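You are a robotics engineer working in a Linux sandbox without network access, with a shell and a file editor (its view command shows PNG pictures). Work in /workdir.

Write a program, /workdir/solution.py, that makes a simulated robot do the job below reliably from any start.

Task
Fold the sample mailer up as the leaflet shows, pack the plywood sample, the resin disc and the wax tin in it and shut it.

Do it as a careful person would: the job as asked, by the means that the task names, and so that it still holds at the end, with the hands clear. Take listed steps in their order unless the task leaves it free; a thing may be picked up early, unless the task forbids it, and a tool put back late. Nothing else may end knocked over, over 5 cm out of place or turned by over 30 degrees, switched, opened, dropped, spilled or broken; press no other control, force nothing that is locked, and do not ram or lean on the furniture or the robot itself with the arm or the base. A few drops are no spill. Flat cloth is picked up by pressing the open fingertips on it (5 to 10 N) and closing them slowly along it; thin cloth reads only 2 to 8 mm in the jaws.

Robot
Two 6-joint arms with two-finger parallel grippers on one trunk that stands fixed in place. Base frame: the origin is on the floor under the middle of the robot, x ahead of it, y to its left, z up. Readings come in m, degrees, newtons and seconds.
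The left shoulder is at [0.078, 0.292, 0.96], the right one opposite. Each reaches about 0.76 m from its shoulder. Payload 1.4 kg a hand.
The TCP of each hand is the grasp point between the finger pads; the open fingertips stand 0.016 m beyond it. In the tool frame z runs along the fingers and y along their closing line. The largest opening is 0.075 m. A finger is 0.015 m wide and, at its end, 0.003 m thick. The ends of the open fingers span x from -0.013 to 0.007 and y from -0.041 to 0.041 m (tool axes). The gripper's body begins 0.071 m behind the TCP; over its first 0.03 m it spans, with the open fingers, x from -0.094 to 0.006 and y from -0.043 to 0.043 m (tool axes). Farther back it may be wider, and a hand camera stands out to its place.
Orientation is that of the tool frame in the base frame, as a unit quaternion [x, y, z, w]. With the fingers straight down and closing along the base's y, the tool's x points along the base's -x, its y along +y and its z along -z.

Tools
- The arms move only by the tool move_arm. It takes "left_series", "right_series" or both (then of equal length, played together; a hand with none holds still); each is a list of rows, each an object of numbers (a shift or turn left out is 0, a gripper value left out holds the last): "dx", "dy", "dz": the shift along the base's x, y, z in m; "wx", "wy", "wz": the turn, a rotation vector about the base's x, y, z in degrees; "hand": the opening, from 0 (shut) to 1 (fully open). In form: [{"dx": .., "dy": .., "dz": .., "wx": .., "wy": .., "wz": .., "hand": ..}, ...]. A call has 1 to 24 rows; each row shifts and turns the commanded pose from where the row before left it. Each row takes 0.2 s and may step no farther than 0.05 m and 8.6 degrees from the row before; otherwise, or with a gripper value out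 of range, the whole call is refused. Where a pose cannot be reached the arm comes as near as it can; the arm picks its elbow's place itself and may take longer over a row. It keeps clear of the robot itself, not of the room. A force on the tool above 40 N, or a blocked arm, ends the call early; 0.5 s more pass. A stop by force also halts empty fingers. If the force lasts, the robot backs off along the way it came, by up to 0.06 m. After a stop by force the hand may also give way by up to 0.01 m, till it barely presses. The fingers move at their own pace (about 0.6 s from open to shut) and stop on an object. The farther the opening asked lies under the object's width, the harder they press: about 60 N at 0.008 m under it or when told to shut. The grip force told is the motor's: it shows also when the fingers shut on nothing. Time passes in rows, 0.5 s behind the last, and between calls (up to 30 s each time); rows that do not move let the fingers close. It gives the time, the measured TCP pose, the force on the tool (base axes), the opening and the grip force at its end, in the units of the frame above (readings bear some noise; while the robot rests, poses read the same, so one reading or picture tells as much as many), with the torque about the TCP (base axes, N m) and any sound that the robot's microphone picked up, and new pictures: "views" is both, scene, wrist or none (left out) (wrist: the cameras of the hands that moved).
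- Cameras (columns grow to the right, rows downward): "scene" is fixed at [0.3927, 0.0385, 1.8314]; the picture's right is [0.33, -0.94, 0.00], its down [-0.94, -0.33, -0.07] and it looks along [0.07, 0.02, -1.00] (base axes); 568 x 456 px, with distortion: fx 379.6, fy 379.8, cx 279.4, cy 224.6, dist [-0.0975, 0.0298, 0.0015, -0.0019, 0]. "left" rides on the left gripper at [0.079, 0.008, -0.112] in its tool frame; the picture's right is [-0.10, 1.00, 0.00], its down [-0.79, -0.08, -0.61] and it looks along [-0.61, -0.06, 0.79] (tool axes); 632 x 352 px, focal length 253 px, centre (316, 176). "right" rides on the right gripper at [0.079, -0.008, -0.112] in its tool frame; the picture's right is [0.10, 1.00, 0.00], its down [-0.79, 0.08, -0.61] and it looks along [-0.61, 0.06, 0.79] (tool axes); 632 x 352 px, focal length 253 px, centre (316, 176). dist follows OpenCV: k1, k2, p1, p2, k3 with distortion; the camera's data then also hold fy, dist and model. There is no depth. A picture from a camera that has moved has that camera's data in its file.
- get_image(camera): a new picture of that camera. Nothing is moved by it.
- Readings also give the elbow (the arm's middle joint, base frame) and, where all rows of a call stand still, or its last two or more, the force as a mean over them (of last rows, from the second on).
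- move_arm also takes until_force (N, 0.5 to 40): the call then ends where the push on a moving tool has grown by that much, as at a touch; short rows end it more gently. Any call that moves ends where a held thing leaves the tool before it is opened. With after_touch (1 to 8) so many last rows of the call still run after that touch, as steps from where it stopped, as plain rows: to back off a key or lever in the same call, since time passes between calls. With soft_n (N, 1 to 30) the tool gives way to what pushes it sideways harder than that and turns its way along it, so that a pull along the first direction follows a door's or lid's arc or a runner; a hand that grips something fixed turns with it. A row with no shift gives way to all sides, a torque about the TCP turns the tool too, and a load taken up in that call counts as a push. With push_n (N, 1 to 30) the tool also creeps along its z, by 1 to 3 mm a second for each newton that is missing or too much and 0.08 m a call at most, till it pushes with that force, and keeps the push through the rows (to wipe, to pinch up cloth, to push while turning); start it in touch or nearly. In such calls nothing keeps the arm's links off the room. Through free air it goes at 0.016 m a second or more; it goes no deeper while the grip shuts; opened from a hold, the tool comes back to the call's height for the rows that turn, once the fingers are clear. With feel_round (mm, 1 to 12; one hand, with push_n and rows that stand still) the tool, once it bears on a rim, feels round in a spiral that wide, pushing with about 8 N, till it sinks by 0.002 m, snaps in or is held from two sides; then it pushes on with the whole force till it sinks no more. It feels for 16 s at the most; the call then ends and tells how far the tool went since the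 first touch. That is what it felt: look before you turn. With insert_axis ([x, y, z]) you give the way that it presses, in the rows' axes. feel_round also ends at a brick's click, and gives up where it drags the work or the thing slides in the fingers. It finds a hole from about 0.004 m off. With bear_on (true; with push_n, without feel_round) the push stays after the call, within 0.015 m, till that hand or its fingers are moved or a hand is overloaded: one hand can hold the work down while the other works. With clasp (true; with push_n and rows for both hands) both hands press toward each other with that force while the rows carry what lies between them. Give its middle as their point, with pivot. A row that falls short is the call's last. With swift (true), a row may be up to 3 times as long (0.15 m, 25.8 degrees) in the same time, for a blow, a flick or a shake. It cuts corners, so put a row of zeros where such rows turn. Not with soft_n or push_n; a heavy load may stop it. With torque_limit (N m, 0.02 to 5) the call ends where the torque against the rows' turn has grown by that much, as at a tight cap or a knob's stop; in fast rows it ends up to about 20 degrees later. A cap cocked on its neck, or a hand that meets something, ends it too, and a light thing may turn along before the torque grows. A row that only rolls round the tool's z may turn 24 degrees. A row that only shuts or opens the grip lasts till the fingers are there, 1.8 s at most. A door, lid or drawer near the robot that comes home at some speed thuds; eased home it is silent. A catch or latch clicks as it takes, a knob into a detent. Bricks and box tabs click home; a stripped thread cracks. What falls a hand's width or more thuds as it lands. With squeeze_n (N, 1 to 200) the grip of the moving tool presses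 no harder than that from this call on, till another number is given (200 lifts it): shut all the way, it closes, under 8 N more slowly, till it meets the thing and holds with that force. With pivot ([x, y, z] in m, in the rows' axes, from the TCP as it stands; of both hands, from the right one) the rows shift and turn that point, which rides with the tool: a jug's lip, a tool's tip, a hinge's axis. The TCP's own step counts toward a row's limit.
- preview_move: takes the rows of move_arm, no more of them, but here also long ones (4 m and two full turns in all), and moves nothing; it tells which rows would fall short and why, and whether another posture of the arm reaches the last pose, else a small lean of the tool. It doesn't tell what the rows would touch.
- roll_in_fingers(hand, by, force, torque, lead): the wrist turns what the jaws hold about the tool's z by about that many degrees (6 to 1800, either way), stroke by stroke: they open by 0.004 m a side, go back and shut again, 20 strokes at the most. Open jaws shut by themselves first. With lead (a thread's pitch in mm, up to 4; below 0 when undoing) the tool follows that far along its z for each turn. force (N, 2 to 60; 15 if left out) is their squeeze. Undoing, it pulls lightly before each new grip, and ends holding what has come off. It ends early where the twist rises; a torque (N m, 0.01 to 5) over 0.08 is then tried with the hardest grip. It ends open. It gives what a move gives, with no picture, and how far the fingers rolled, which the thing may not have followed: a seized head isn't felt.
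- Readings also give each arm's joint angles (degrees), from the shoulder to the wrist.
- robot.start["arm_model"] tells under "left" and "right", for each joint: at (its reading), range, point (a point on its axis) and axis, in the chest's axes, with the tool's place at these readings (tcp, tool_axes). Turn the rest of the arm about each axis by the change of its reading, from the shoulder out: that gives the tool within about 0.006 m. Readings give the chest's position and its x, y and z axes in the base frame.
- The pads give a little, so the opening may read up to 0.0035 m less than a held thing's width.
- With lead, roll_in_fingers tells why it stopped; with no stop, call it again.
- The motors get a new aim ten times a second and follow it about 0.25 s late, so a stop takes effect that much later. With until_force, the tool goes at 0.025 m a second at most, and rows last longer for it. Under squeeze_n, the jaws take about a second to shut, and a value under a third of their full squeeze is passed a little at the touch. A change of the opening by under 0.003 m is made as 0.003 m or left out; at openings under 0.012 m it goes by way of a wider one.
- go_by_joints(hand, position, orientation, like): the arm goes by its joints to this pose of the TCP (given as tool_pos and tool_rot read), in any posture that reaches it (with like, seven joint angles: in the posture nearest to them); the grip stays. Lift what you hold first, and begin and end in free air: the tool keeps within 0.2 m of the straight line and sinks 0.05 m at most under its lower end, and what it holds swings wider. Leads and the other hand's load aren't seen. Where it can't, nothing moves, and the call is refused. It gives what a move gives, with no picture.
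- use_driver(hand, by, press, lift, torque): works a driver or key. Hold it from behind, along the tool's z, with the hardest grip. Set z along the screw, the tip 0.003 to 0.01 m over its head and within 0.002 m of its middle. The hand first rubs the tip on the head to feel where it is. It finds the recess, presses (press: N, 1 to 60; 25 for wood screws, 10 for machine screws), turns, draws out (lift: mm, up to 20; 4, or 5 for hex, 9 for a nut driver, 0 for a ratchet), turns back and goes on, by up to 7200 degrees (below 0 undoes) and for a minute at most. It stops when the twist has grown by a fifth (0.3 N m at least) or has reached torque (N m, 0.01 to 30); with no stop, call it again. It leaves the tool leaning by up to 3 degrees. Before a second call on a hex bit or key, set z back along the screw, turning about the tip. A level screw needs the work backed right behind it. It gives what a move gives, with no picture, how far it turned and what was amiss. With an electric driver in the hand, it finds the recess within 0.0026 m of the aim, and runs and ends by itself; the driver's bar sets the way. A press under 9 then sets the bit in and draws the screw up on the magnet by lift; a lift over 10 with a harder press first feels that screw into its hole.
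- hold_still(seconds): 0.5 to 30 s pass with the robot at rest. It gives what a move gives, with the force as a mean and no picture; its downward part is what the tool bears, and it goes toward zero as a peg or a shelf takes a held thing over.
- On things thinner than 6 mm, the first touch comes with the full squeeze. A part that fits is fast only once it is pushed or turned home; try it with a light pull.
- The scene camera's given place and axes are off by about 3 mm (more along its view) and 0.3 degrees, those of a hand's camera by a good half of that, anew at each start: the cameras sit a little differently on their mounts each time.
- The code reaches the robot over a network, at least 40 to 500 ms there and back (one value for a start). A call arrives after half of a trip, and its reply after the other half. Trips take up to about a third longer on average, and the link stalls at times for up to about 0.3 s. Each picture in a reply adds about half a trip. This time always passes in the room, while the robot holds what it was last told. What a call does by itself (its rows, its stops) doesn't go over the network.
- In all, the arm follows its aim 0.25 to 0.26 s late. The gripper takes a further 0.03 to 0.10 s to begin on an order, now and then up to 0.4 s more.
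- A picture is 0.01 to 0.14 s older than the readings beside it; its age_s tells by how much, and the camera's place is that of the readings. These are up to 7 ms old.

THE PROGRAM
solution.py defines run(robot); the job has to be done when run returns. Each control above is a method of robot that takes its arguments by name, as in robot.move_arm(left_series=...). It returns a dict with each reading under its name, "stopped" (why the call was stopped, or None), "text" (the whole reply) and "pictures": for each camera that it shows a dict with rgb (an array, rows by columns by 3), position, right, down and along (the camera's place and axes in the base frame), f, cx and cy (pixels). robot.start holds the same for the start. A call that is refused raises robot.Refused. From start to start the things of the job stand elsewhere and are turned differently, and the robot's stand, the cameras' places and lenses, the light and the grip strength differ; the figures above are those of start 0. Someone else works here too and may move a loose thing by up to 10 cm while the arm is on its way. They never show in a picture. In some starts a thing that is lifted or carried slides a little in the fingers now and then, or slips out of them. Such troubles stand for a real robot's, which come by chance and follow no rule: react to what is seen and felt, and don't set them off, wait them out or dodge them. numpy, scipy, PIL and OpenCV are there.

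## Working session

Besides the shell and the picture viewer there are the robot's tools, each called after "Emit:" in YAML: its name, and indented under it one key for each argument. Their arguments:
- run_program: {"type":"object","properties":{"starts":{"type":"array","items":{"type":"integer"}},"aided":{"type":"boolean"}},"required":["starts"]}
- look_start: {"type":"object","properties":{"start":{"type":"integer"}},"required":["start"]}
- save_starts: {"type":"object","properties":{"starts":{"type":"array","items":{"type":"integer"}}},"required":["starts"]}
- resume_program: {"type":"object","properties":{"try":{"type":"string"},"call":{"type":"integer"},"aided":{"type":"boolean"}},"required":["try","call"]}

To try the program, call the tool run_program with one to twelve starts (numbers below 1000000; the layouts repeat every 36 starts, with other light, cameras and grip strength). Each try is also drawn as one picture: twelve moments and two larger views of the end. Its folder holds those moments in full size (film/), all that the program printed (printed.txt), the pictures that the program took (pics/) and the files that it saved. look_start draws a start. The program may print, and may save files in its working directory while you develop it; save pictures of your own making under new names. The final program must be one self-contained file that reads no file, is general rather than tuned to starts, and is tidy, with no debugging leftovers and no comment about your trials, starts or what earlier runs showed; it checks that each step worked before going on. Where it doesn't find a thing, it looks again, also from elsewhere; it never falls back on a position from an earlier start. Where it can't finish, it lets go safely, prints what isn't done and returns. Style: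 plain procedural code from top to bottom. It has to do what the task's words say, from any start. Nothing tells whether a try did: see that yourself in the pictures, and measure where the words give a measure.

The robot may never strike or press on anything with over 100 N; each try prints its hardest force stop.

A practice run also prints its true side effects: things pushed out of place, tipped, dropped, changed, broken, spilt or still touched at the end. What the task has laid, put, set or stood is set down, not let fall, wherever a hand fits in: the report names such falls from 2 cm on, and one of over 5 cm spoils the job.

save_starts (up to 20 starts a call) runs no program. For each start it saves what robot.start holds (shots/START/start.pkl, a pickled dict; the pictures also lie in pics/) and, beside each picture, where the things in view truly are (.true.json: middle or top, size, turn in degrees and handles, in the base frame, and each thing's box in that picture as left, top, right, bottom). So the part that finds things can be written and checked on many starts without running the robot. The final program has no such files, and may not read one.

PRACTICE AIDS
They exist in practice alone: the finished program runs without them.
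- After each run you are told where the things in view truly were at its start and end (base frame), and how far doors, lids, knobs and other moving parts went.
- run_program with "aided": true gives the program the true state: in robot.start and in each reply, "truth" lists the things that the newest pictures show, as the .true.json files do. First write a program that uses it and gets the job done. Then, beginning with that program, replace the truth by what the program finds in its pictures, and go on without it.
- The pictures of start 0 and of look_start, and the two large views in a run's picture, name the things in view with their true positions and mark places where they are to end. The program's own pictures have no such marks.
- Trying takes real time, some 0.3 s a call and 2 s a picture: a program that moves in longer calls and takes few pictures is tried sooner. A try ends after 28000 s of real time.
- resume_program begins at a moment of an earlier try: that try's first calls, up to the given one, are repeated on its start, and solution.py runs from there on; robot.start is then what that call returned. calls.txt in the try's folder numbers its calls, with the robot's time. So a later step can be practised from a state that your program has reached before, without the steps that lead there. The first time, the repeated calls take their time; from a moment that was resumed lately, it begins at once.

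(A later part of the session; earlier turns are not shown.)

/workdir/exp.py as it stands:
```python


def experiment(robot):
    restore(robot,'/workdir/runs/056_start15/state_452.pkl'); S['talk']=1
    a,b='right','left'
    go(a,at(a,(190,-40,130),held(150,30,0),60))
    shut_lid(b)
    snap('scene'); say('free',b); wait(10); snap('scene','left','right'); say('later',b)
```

```bash
cd /workdir && ls && wc -l src/*.py && cat build.sh
```

```text
__pycache__
build.sh
chk.py
d1.py
d2.py
d3.py
d4.py
d5.py
d6.py
d7.py
d8.py
d9.py
dev.py
exp.py
exp_close.py
fit0.py
fit1.py
geo.py
k1.py
k2.py
k3.py
k4.py
k5.py
k6.py
k7.py
lib0.py
mock.py
mont.py
opt.py
pics
runs
shots
slide_draft.py
solution.py
src
start0
t1.py
t2.py
t3.py
t4.py
t5.py
top.py
util.py
v
  160 src/a_model.py
  304 src/b_see.py
  186 src/c_move.py
  111 src/d_find.py
  309 src/e_arrange.py
  222 src/f_fold.py
   99 src/h_shut.py
   65 src/z_debug.py
 1456 total
#!/bin/bash
# build.sh exp.py : development build
cd /workdir; cat src/[a-y]_*.py src/z_debug.py $1 > solution.py; python3 -m py_compile solution.py && date
```

```bash
cd /workdir && cat src/a_model.py src/b_see.py
```

```text
import cv2
import numpy as np
from scipy.spatial.transform import Rotation

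# Lengths are in mm and angles in degrees. The mailer's own frame has its origin on the table under the middle of
# the bottom panel, x along the box (left end negative), y towards the lid and z up.
TABLE = 740.0
CARD = 2.6
HANDS = ("left", "right")
SIDE = {"left": 1, "right": -1}
OTHER = {"left": "right", "right": "left"}
DOWN = np.diag([-1.0, 1.0, -1.0])
TIP = np.array([1.0, 0.0, 14.0])
FINGER_END = np.array([[x, y, z] for z, xs, ys in ((14, (-5, 7), (0, 2.3)), (-12, (-25.6, 7.7), (0, 6.4)))
                       for x in xs for y in ys])
RANGE = np.array([[-148, 173], [-88, 118], [16, 175], [-88, 88], [2, 178], [-118, 118]], float)
S = {}


class Trouble(Exception):
    pass


def turn(vector):
    """Rotation matrix of a rotation vector."""
    angle = np.radians(np.sqrt(np.dot(vector, vector)))
    if angle < 1e-9:
        return np.eye(3)
    x, y, z = np.radians(vector) / angle
    k = np.array([[0, -z, y], [z, 0, -x], [-y, x, 0]])
    return np.eye(3) + np.sin(angle) * k + (1 - np.cos(angle)) * k @ k


def turn_between(a, b):
    return np.degrees(Rotation.from_matrix(b @ a.T).as_rotvec())


def wrap(angle):
    return (angle + 180) % 360 - 180


def sin(angle):
    return np.sin(np.radians(angle))


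def cos(angle):
    return np.cos(np.radians(angle))


# ---------------------------------------------------------------- the arms

def forward(hand, q):
    """TCP position, tool axes, and a point and the axis of each joint."""
    s = SIDE[hand]
    points = np.array([[60, 0, 919], [80, 0, 960], [80, 0, 1224], [325, 0, 1284], [325, 0, 1210], [325, 0, 1175],
                       [281, 0, 1043.7]]) + [0, 300 * s, 0]
    axes = np.array([[0, 0, -s], [0, 1, 0], [0, 1, 0], [0, 1, 0], [s, 0, 0], [0, 0, s]], float)
    tool = DOWN
    for j, angle in enumerate(q - np.array([0, 0, 90, 90, 90, 0])):
        r = turn(axes[j] * angle)
        points[j + 1:] = points[j] + (points[j + 1:] - points[j]) @ r.T
        axes[j + 1:] = axes[j + 1:] @ r.T
        tool = r @ tool
    return points[6], tool, points[:6], axes


def inverse(hand, position, tool):
    """Joint angles for a TCP pose; the elbow comes out under its range where the pose is too far away."""
    s = SIDE[hand]
    wrist = position - tool @ [44, 0, 166.3] - [60, 300 * s, 960]
    bearing = np.degrees(np.arctan2(wrist[1], wrist[0]))
    pitch, lean, roll = Rotation.from_matrix(turn([0, 0, -bearing]) @ tool @ DOWN).as_euler("YXZ", degrees=True)
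    out, up = np.hypot(wrist[0], wrist[1]) + 74 * sin(pitch) - 20, wrist[2] + 74 * cos(pitch)
    bend = np.degrees(np.arccos(np.clip((out ** 2 + up ** 2 - 264 ** 2 - 252.24 ** 2) / (2 * 264 * 252.24), -1, 1)))
    shoulder = np.degrees(np.arctan2(out, up) - np.arctan2(252.24 * sin(bend), 264 + 252.24 * cos(bend)))
    elbow = bend + 13.76
    return np.array([-s * bearing, shoulder, elbow, 180 + pitch - shoulder - elbow, 90 + s * lean, s * roll])


def hand_hulls(opening):
    """Convex pieces of the gripper, in the tool frame."""
    sections = [(14, -5, 2.3), (-12, -25.6, 6.4), (-60, -60, 24), (-71, -80, 24)]
    pieces = [np.array([[x, y, z] for x in (-94, 6) for y in (-45, 45) for z in (-71, -101)], float)]
    for s in (1, -1):
        for pair in (sections[:2], sections[1:]):
            pieces.append(np.array([[x, s * (opening / 2 + y), z] for z, back, thick in pair
                                    for x in (back, 6) for y in (0, thick)], float))
    return pieces


# ---------------------------------------------------------------- the mailer

def die_cut():
    """Each panel's parent, a point and the axis of its crease, and its outline when flat."""
    notch = [(-11 * cos(a), -104 + 11 * sin(a)) for a in range(0, 181, 30)]
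    panels = {
        "bottom": (None, None, None, [(-98.2, -46.5), (98.2, -46.5), (98.2, 46.5), (-98.2, 46.5)]),
        "front": ("bottom", (0, -46.5), (-1, 0), [(-94.8, -104), *notch, (94.8, -104), (94.8, -46.5), (-94.8, -46.5)]),
        "back": ("bottom", (0, 46.5), (1, 0), [(-94.8, 46.5), (94.8, 46.5), (94.8, 104.5), (-94.8, 104.5)]),
        "lid": ("back", (0, 104.5), (1, 0), [(-87, 104.5), (87, 104.5), (87, 194.3), (-87, 194.3)]),
        "flap": ("lid", (0, 194.3), (1, 0), [(-81, 194.3), (81, 194.3), (81, 226), (78, 236), (71, 243), (61, 246),
                                             (-61, 246), (-71, 243), (-78, 236), (-81, 226)])}
    ear = [(94.8, 50), (135.5, 50), (135.5, 87), (112, 102), (94.8, 102)]
    wing = [(87, 107), (100, 112), (113, 121), (126, 135), (135.5, 150), (135.5, 171), (87, 187)]
    for hand in HANDS:
        s = -SIDE[hand]
        for name, parent, crease, outline in [
                ("front ear", "front", 94.8, [(x, -y) for x, y in ear[::-1]]),
                ("back ear", "back", 94.8, ear),
                ("wing", "lid", 87, wing),
                ("outer", "bottom", 98.2, [(98.2, -47.5), (156.2, -47.5), (156.2, 47.5), (98.2, 47.5)]),
                ("top", hand + " outer", 156.2, [(156.2, -44), (163.1, -44), (163.1, 44), (156.2, 44)]),
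                ("inner", hand + " top", 163.1, [(163.1, -43.5), (219, -41), (219, 41), (163.1, 43.5)])]:
            panels[hand + " " + name] = (parent, (s * crease, 0), (0, -s), [(s * x, y) for x, y in outline[::s]])
    return {name: (parent, point and np.array([*point, CARD / 2]), axis and np.array([*axis, 0.0]),
                   np.array([[x, y, CARD / 2] for x, y in outline]))
            for name, (parent, point, axis, outline) in panels.items()}


PANELS = die_cut()
CREASES = list(PANELS)[1:]


def panel_frames(angles):
    """For each panel the turn and shift that take it from flat to folded, in the mailer's frame."""
    frames = {"bottom": (np.eye(3), np.zeros(3))}
    for name in CREASES:
        parent, point, axis, _ = PANELS[name]
        r, (above, shift) = turn(axis * angles.get(name, 0.0)), frames[parent]
        frames[name] = (above @ r, above @ (point - r @ point) + shift)
    return frames


def edge_samples():
    """Points along all panels' edges, the outward direction at each, and the panel's number."""
    points, normals, owners = [], [], []
    for k, (_, _, _, outline) in enumerate(PANELS.values()):
        for a, b in zip(outline, np.roll(outline, -1, 0)):
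            length = np.linalg.norm(b - a)
            count = max(1, int(length / 4))
            for i in range(count):
                points.append(a + (b - a) * (i + 0.5) / count)
                normals.append(np.array([b[1] - a[1], a[0] - b[0], 0]) / length)
                owners.append(k)
    return np.array(points), np.array(normals), np.array(owners)


def carried_by(crease):
    """Which panels move when this crease is bent."""
    names = {crease}
    for name in CREASES:
        if PANELS[name][0] in names:
            names.add(name)
    return np.array([name in names for name in PANELS])


EDGE, EDGE_NORMAL, EDGE_PANEL = edge_samples()
CARRIED = np.array([carried_by(name)[EDGE_PANEL] for name in CREASES])


# ---------------------------------------------------------------- seeing
# One state vector, with its covariance, holds the mailer's pose and creases, the offsets of each arm's joints, the
# errors of the cameras' mounts, and the play that is new in each picture. Every picture refines it.

POSE = slice(0, 3)
FOLDS = slice(3, 19)
OFFSETS = {"left": slice(19, 25), "right": slice(25, 31)}
MOUNT = {"left": slice(31, 37), "right": slice(37, 43), "scene": slice(43, 49)}
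PLAY = slice(49, 55)


def start_state():
    spread = np.zeros(55)
    spread[POSE], spread[FOLDS], spread[PLAY] = (10, 10, 3), 0.3, (0.3, 0.3, 0.3, 0.6, 0.6, 0.6)
    spread[MOUNT["scene"]] = 0.3, 0.3, 0.3, 3, 3, 4
    for hand in HANDS:
        spread[OFFSETS[hand]] = 0.5, 0.5, 0.7, 2, 2, 2.5
        spread[MOUNT[hand]] = 0.2, 0.2, 0.2, 1.6, 1.6, 1.6
    S.update(x=np.zeros(55), cov=np.diag(spread ** 2), grey={}, sighted=set())


def folds():
    return dict(zip(CREASES, S["x"][FOLDS]))


def reset(index, value, spread):
    S["x"][index] = value
    S["cov"][index, :] = S["cov"][:, index] = 0
    S["cov"][index, index] = spread ** 2


def expect(angles, spread):
    """Says where creases should stand now, and how sure that is."""
    for name, angle in angles.items():
        reset(FOLDS.start + CREASES.index(name), angle, spread)


def may_have_slid(distance, angle):
    S["cov"][POSE, POSE] += np.diag([distance, distance, angle]) ** 2


def mailer_frame():
    x, y, yaw = S["x"][POSE]
    return turn([0, 0, yaw]), np.array([x, y, TABLE])


def joints(hand):
    return np.delete(np.array(S["reply"][hand + "_joint angles"], float), 2)


def read_pose(hand):
    reply = S["reply"]
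    return np.array(reply[hand + "_tool_pos"]) * 1000, Rotation.from_quat(reply[hand + "_tool_rot"]).as_matrix()


def true_arm(hand):
    """The arm as it truly stands: its reading, put right by the joints' offsets."""
    position, tool = read_pose(hand)
    plain, plain_tool, _, _ = forward(hand, joints(hand))
    true, true_tool, points, axes = forward(hand, joints(hand) + S["x"][OFFSETS[hand]])
    return position + true - plain, true_tool @ plain_tool.T @ tool, points, axes


def camera(name, picture):
    """Where the camera truly is, and the twists (state index, axis, point) by which the state moves it."""
    axes = np.array([picture["right"], picture["down"], picture["along"]], float).T
    place, mount, twists = np.array(picture["position"]) * 1000, S["x"][MOUNT[name]], []
    if name in HANDS:
        position, tool = read_pose(name)
        true, true_tool, points, joint_axes = true_arm(name)
        play = S["x"][PLAY]
        r = turn(play[:3]) @ true_tool @ tool.T
        place, axes = true + play[3:] + r @ (place - position), r @ axes
        twists += [(OFFSETS[name].start + j, joint_axes[j], points[j]) for j in range(6)]
        twists += [(PLAY.start + j, np.eye(3)[j % 3], true if j < 3 else None) for j in range(6)]
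    twists += [(MOUNT[name].start + j, axes[:, j % 3], place if j < 3 else None) for j in range(6)]
    return {"place": place + axes @ mount[3:], "axes": axes @ turn(mount[:3]), "twists": twists,
            "f": np.array([picture["f"], picture.get("fy", picture["f"])]),
            "centre": np.array([picture["cx"], picture["cy"]]), "dist": picture.get("dist"),
            "shape": picture["rgb"].shape[:2]}


def project(cam, points):
    local = (points - cam["place"]) @ cam["axes"]
    flat = local[..., :2] / np.maximum(local[..., 2:], 5.0)
    if cam["dist"] is not None:
        k1, k2, p1, p2, k3 = cam["dist"]
        x, y = flat[..., 0], flat[..., 1]
        r2 = np.minimum(x * x + y * y, 1.6)
        gain = 1 + k1 * r2 + k2 * r2 ** 2 + k3 * r2 ** 3
        flat = np.stack([x * gain + 2 * p1 * x * y + p2 * (r2 + 2 * x * x),
                         y * gain + p1 * (r2 + 2 * y * y) + 2 * p2 * x * y], -1)
    return flat * cam["f"] + cam["centre"]


def sample(image, pixels):
    pixels = np.clip(pixels, -9000, 9000).astype(np.float32)
    return cv2.remap(image, pixels[..., 0], pixels[..., 1], cv2.INTER_LINEAR, borderValue=np.nan)


def paint(mask, cam, points, convex=True):
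    """Fills the picture of a polygon, or of a convex body, as far as it lies before the camera."""
    depth = (points - cam["place"]) @ cam["axes"][:, 2] - 10
    kept = []
    for i in range(len(points)):
        if depth[i] >= 0:
            kept.append(points[i])
        for j in range(i) if convex else [(i + 1) % len(points)]:
            if depth[i] * depth[j] < 0:
                kept.append(points[i] + (points[j] - points[i]) * depth[i] / (depth[i] - depth[j]))
    if len(kept) > 2:
        pixels = np.round(np.clip(project(cam, np.array(kept)), -20000, 20000) * 4).astype(np.int32)
        cv2.fillPoly(mask, [cv2.convexHull(pixels) if convex else pixels], 1, shift=2)


def robot_mask(name, cam):
    """The pixels that the robot's own arms may cover."""
    mask = np.zeros(cam["shape"], np.uint8)
    ball = np.array([[x, y, z] for x in (-1, 0, 1) for y in (-1, 0, 1) for z in (-1, 0, 1) if (x + y + z) % 2], float)
    ball /= np.linalg.norm(ball, axis=1)[:, None]
    for hand in HANDS:
        position, tool, points, axes = true_arm(hand)
        for piece in hand_hulls(S["reply"][hand + "_opening"] * 1000):
            paint(mask, cam, position + (piece + (hand != name) * 3 * np.sign(piece - piece.mean(0))) @ tool.T)
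        if hand != name:
            rods = [(points[1], points[2], 55), (points[2], points[3], 55), (points[3], points[4], 70),
                    (points[4], position + tool @ [-44, 0, -110], 50),
                    (points[4], points[4] + 65 * SIDE[hand] * axes[4], 48),
                    (position + tool @ [0, 0, -125], position + tool @ [85, 0, -118], 22)]
            for a, b, radius in rods:
                paint(mask, cam, np.vstack([a + radius * ball, b + radius * ball]))
    if name in HANDS:
        mask[255:, 170:470] = 1
    else:
        paint(mask, cam, np.array([[x, y, z] for x in (-130, 125) for y in (-400, 400) for z in (860, 920)], float))
    return cv2.dilate(mask, np.ones((9, 9) if name in HANDS else (3, 3))) > 0


def view_of(name, picture):
    """A picture's camera and its logarithmic colours, NaN behind the robot."""
    cam = camera(name, picture)
    logs = np.log(cv2.GaussianBlur(picture["rgb"].astype(np.float32), (0, 0), 0.7) + 2)
    logs[robot_mask(name, cam)] = np.nan
    return {"name": name, "cam": cam, "logs": logs}


def from_above(view, xs, ys, height=0.0):
    """The view's colours on a level grid: rows along x, columns along y."""
    points = np.stack([*np.meshgrid(xs, ys, indexing="ij"), np.full((len(xs), len(ys)), TABLE + height)], -1)
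    logs = sample(view["logs"], project(view["cam"], points))
    logs[(points - view["cam"]["place"]) @ view["cam"]["axes"][:, 2] < 25] = np.nan
    return logs


def hues(view, logs):
    """How much redder than blue, and greener than red, these colours are than the table: the same in shade."""
    if view["name"] not in S["grey"]:
        table = from_above(view, np.arange(360, 550, 4), np.arange(-440, 440, 4)).reshape(-1, 3)
        table = table[table.min(1) > 3.4] @ np.array([[1, -1], [0, 1], [-1, 0]])
        if len(table) < 300:
            return np.zeros((2, *logs.shape[:-1]), np.float32) * np.nan
        S["grey"][view["name"]] = np.median(table[abs(table[:, 0] - np.percentile(table[:, 0], 15)) < 0.13], 0)
    red, green = S["grey"][view["name"]].astype(np.float32)
    return logs[..., 0] - logs[..., 2] - red, logs[..., 1] - logs[..., 0] - green


def card_map(view, logs):
    """1 on card, 0 on the grey table, NaN behind the robot."""
    card = np.clip(hues(view, logs)[0] / 0.38, 0, 1)
    card[logs.max(-1) < 3] = 0
    return card


def outline(cam):
    """The points of the mailer's outline in this view: places, pixels, outward directions, sample numbers."""
    r, origin = mailer_frame()
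    frames = [(r @ a, r @ b + origin) for a, b in panel_frames(folds()).values()]
    mask = np.zeros(cam["shape"], np.uint8)
    for (a, b), (_, _, _, corners) in zip(frames, PANELS.values()):
        for face in (-CARD / 2, CARD / 2):
            paint(mask, cam, (corners + [0, 0, face]) @ a.T + b, convex=False)
    turns, shifts = np.array([a for a, _ in frames])[EDGE_PANEL], np.array([b for _, b in frames])[EDGE_PANEL]
    points = np.einsum("nij,nj->ni", turns, EDGE) + shifts
    outward, face = np.einsum("nij,nj->ni", turns, EDGE_NORMAL), turns[:, :, 2]
    pixels = project(cam, points)
    along = project(cam, points + np.cross(face, outward)) - pixels
    stride = np.linalg.norm(along, axis=1) + 1e-9
    normals = np.c_[along[:, 1], -along[:, 0]] / stride[:, None]
    normals *= np.sign(((project(cam, points + outward) - pixels) * normals).sum(1))[:, None]
    points = points + face * CARD / 2 * np.sign(((project(cam, points + face) - pixels) * normals).sum(1))[:, None]
    pixels = project(cam, points)
    beyond = sample(mask.astype(np.float32), pixels[:, None] + normals[:, None] * np.array([2.5, 5])[:, None])
    seen = np.flatnonzero((beyond.max(1) < 0.3) & ((points - cam["place"]) @ cam["axes"][:, 2] > 25) & (stride > 0.1))
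    return points[seen], pixels[seen], normals[seen], seen


def slopes(cam, points, pixels, normals, seen):
    """How far each outline point moves along its direction, in pixels, for each element of the state."""
    gradient = np.stack([((project(cam, points + 0.1 * e) - pixels) * normals).sum(1) / 0.1 for e in np.eye(3)], 1)
    r, origin = mailer_frame()
    frames = panel_frames(folds())
    table = np.zeros((len(points), len(S["x"])))
    table[:, :2] = gradient[:, :2]
    table[:, 2] = np.radians(np.cross(points - origin, gradient)[:, 2])
    for k, name in enumerate(CREASES):
        (a, b), (_, point, axis, _) = frames[name], PANELS[name]
        lever = points - origin - r @ (a @ point + b)
        table[:, FOLDS.start + k] = np.radians(np.cross(lever, gradient) @ (r @ a @ axis)) * CARRIED[k, seen]
    for index, axis, point in cam["twists"]:
        table[:, index] = -(gradient @ axis if point is None else np.radians(np.cross(points - point, gradient) @ axis))
    return table


def find_edges(card, pixels, normals, reach):
    """The nearest step from card to no card along each direction, within reach: its distance and strength."""
    steps = np.arange(-reach.max() - 2, reach.max() + 2.1, 0.5)
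    profile = sample(card, pixels[:, None] + steps[None, :, None] * normals[:, None])
    drop, steps = np.nan_to_num(profile[:, :-8] - profile[:, 8:]), steps[4:-4]
    best = (drop * (abs(steps) <= reach[:, None]) * (1 - 0.3 * abs(steps) / reach[:, None])).argmax(1)
    strength = drop[np.arange(len(best)), best] * (abs(steps[best]) <= reach)
    weight = np.clip(drop - 0.6 * strength[:, None], 0, 1) * (abs(np.arange(len(steps)) - best[:, None]) < 7)
    return (weight * steps).sum(1) / (weight.sum(1) + 1e-9), strength


def refine(name, picture, card, prior, reaches):
    """Fits the state to the picture's edges. Returns the information matrix and the matched share and count."""
    inverse_cov = np.linalg.inv(S["cov"])
    information, share, count = inverse_cov, 0.0, 0
    for limit in reaches:
        cam = camera(name, picture)
        points, pixels, normals, seen = outline(cam)
        if len(seen) < 8:
            return inverse_cov, 0.0, 0
        table = slopes(cam, points, pixels, normals, seen)
        reach = np.clip(2.5 * np.sqrt(((table @ S["cov"]) * table).sum(1)) + 2, 3, limit)
        gap, strength = find_edges(card, pixels, normals, reach)
        found, step = strength > 0.35, np.zeros(len(prior))
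        for _ in range(4):
            weight = found * 0.3 / (1 + ((gap - table @ step) / np.maximum(0.8, reach / 4)) ** 2)
            information = inverse_cov + table.T @ (table * weight[:, None])
            step = np.linalg.solve(information, table.T @ (weight * gap) + inverse_cov @ (prior - S["x"]))
        S["x"] = S["x"] + step
        visible = np.isfinite(sample(card, pixels[:, None] + normals[:, None] * np.array([-3, 3])[:, None]).sum(1))
        count = int((found & (abs(gap - table @ step) < 1.8)).sum())
        share = count / max(1, visible.sum())
    return information, share, count


def rough_aim(name, picture, card):
    """A first guess at a wrist's offsets, from a search for the turn that puts card inside the outline."""
    cam = camera(name, picture)
    points, pixels, normals, seen = outline(cam)
    table = slopes(cam, points, pixels, normals, seen)[:, OFFSETS[name]][:, 3:]
    guesses = np.stack(np.meshgrid(*[np.arange(-7, 7.1, 1.0)] * 3), -1).reshape(-1, 3)
    moved = pixels + (guesses @ table.T)[..., None] * normals
    score = np.nansum(sample(card, moved - 6 * normals) - sample(card, moved + 6 * normals), 1)
    S["x"][OFFSETS[name]][3:] += guesses[np.argmax(score - 0.2 * (guesses ** 2).sum(1))]


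def sight_fingers(hand, picture):
    """Finds how the camera sits on its mount, from where the open fingers show in its picture."""
    dark = -np.log(cv2.GaussianBlur(picture["rgb"].astype(np.float32).mean(2), (0, 0), 0.6) + 8)
    position, tool, _, _ = true_arm(hand)
    shift = S["x"][MOUNT[hand]][3:]
    for reach in (10.0, 7.0, 4.0, 3.0, 2.0):
        cam, points, normals = camera(hand, picture), [], []
        for side in (1, -1):
            corners = position + (FINGER_END + [0, S["reply"][hand + "_opening"] * 500, 0]) * [1, side, 1] @ tool.T
            pixels = project(cam, corners)
            ring = cv2.convexHull(pixels.astype(np.float32), returnPoints=False)[:, 0]
            for i, j in zip(ring, np.roll(ring, -1)):
                run, length = pixels[j] - pixels[i], np.linalg.norm(pixels[j] - pixels[i])
                count = max(1, int(length / 3)) if min(i, j) < 4 else 0
                points += [corners[i] + (corners[j] - corners[i]) * (k + 0.5) / count for k in range(count)]
                normals += [np.array([run[1], -run[0]]) / length] * count
        points, normals = np.array(points), np.array(normals)
        pixels = project(cam, points)
        table = np.stack([((project(cam, points - axis) - pixels) * normals).sum(1) for axis in cam["axes"].T], 1)
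        gap, strength = find_edges(dark, pixels, normals, np.full(len(points), reach))
        weight = (strength > 0.15) / (1 + (gap / (reach / 2)) ** 2)
        shift += np.linalg.solve(table.T @ (table * weight[:, None]) + 0.2 * np.eye(3),
                                 table.T @ (weight * gap) - 0.2 * shift)
    for j in range(3):
        reset(MOUNT[hand].start + 3 + j, shift[j], 0.5 if weight.mean() > 0.5 else 1.6)


def use_picture(name, picture):
    """Refines the state from one picture; says which share of the outline in view lay where it should."""
    first = name in HANDS and name not in S["sighted"]
    for j, spread in enumerate((0.3, 0.3, 0.3, 0.6, 0.6, 0.6)):
        reset(PLAY.start + j, 0.0, spread)
    if first:
        sight_fingers(name, picture)
    view = view_of(name, picture)
    card, prior = card_map(view, view["logs"]), S["x"].copy()
    if first:
        rough_aim(name, picture, card)
    information, share, count = refine(name, picture, card, prior, (24, 18, 13, 9, 6, 4, 3, 3))
    if share < 0.5 or count < 20:
        S["x"] = prior
        return 0.0
    S["cov"] = np.linalg.inv(information)
    S["sighted"].add(name)
    return share
```

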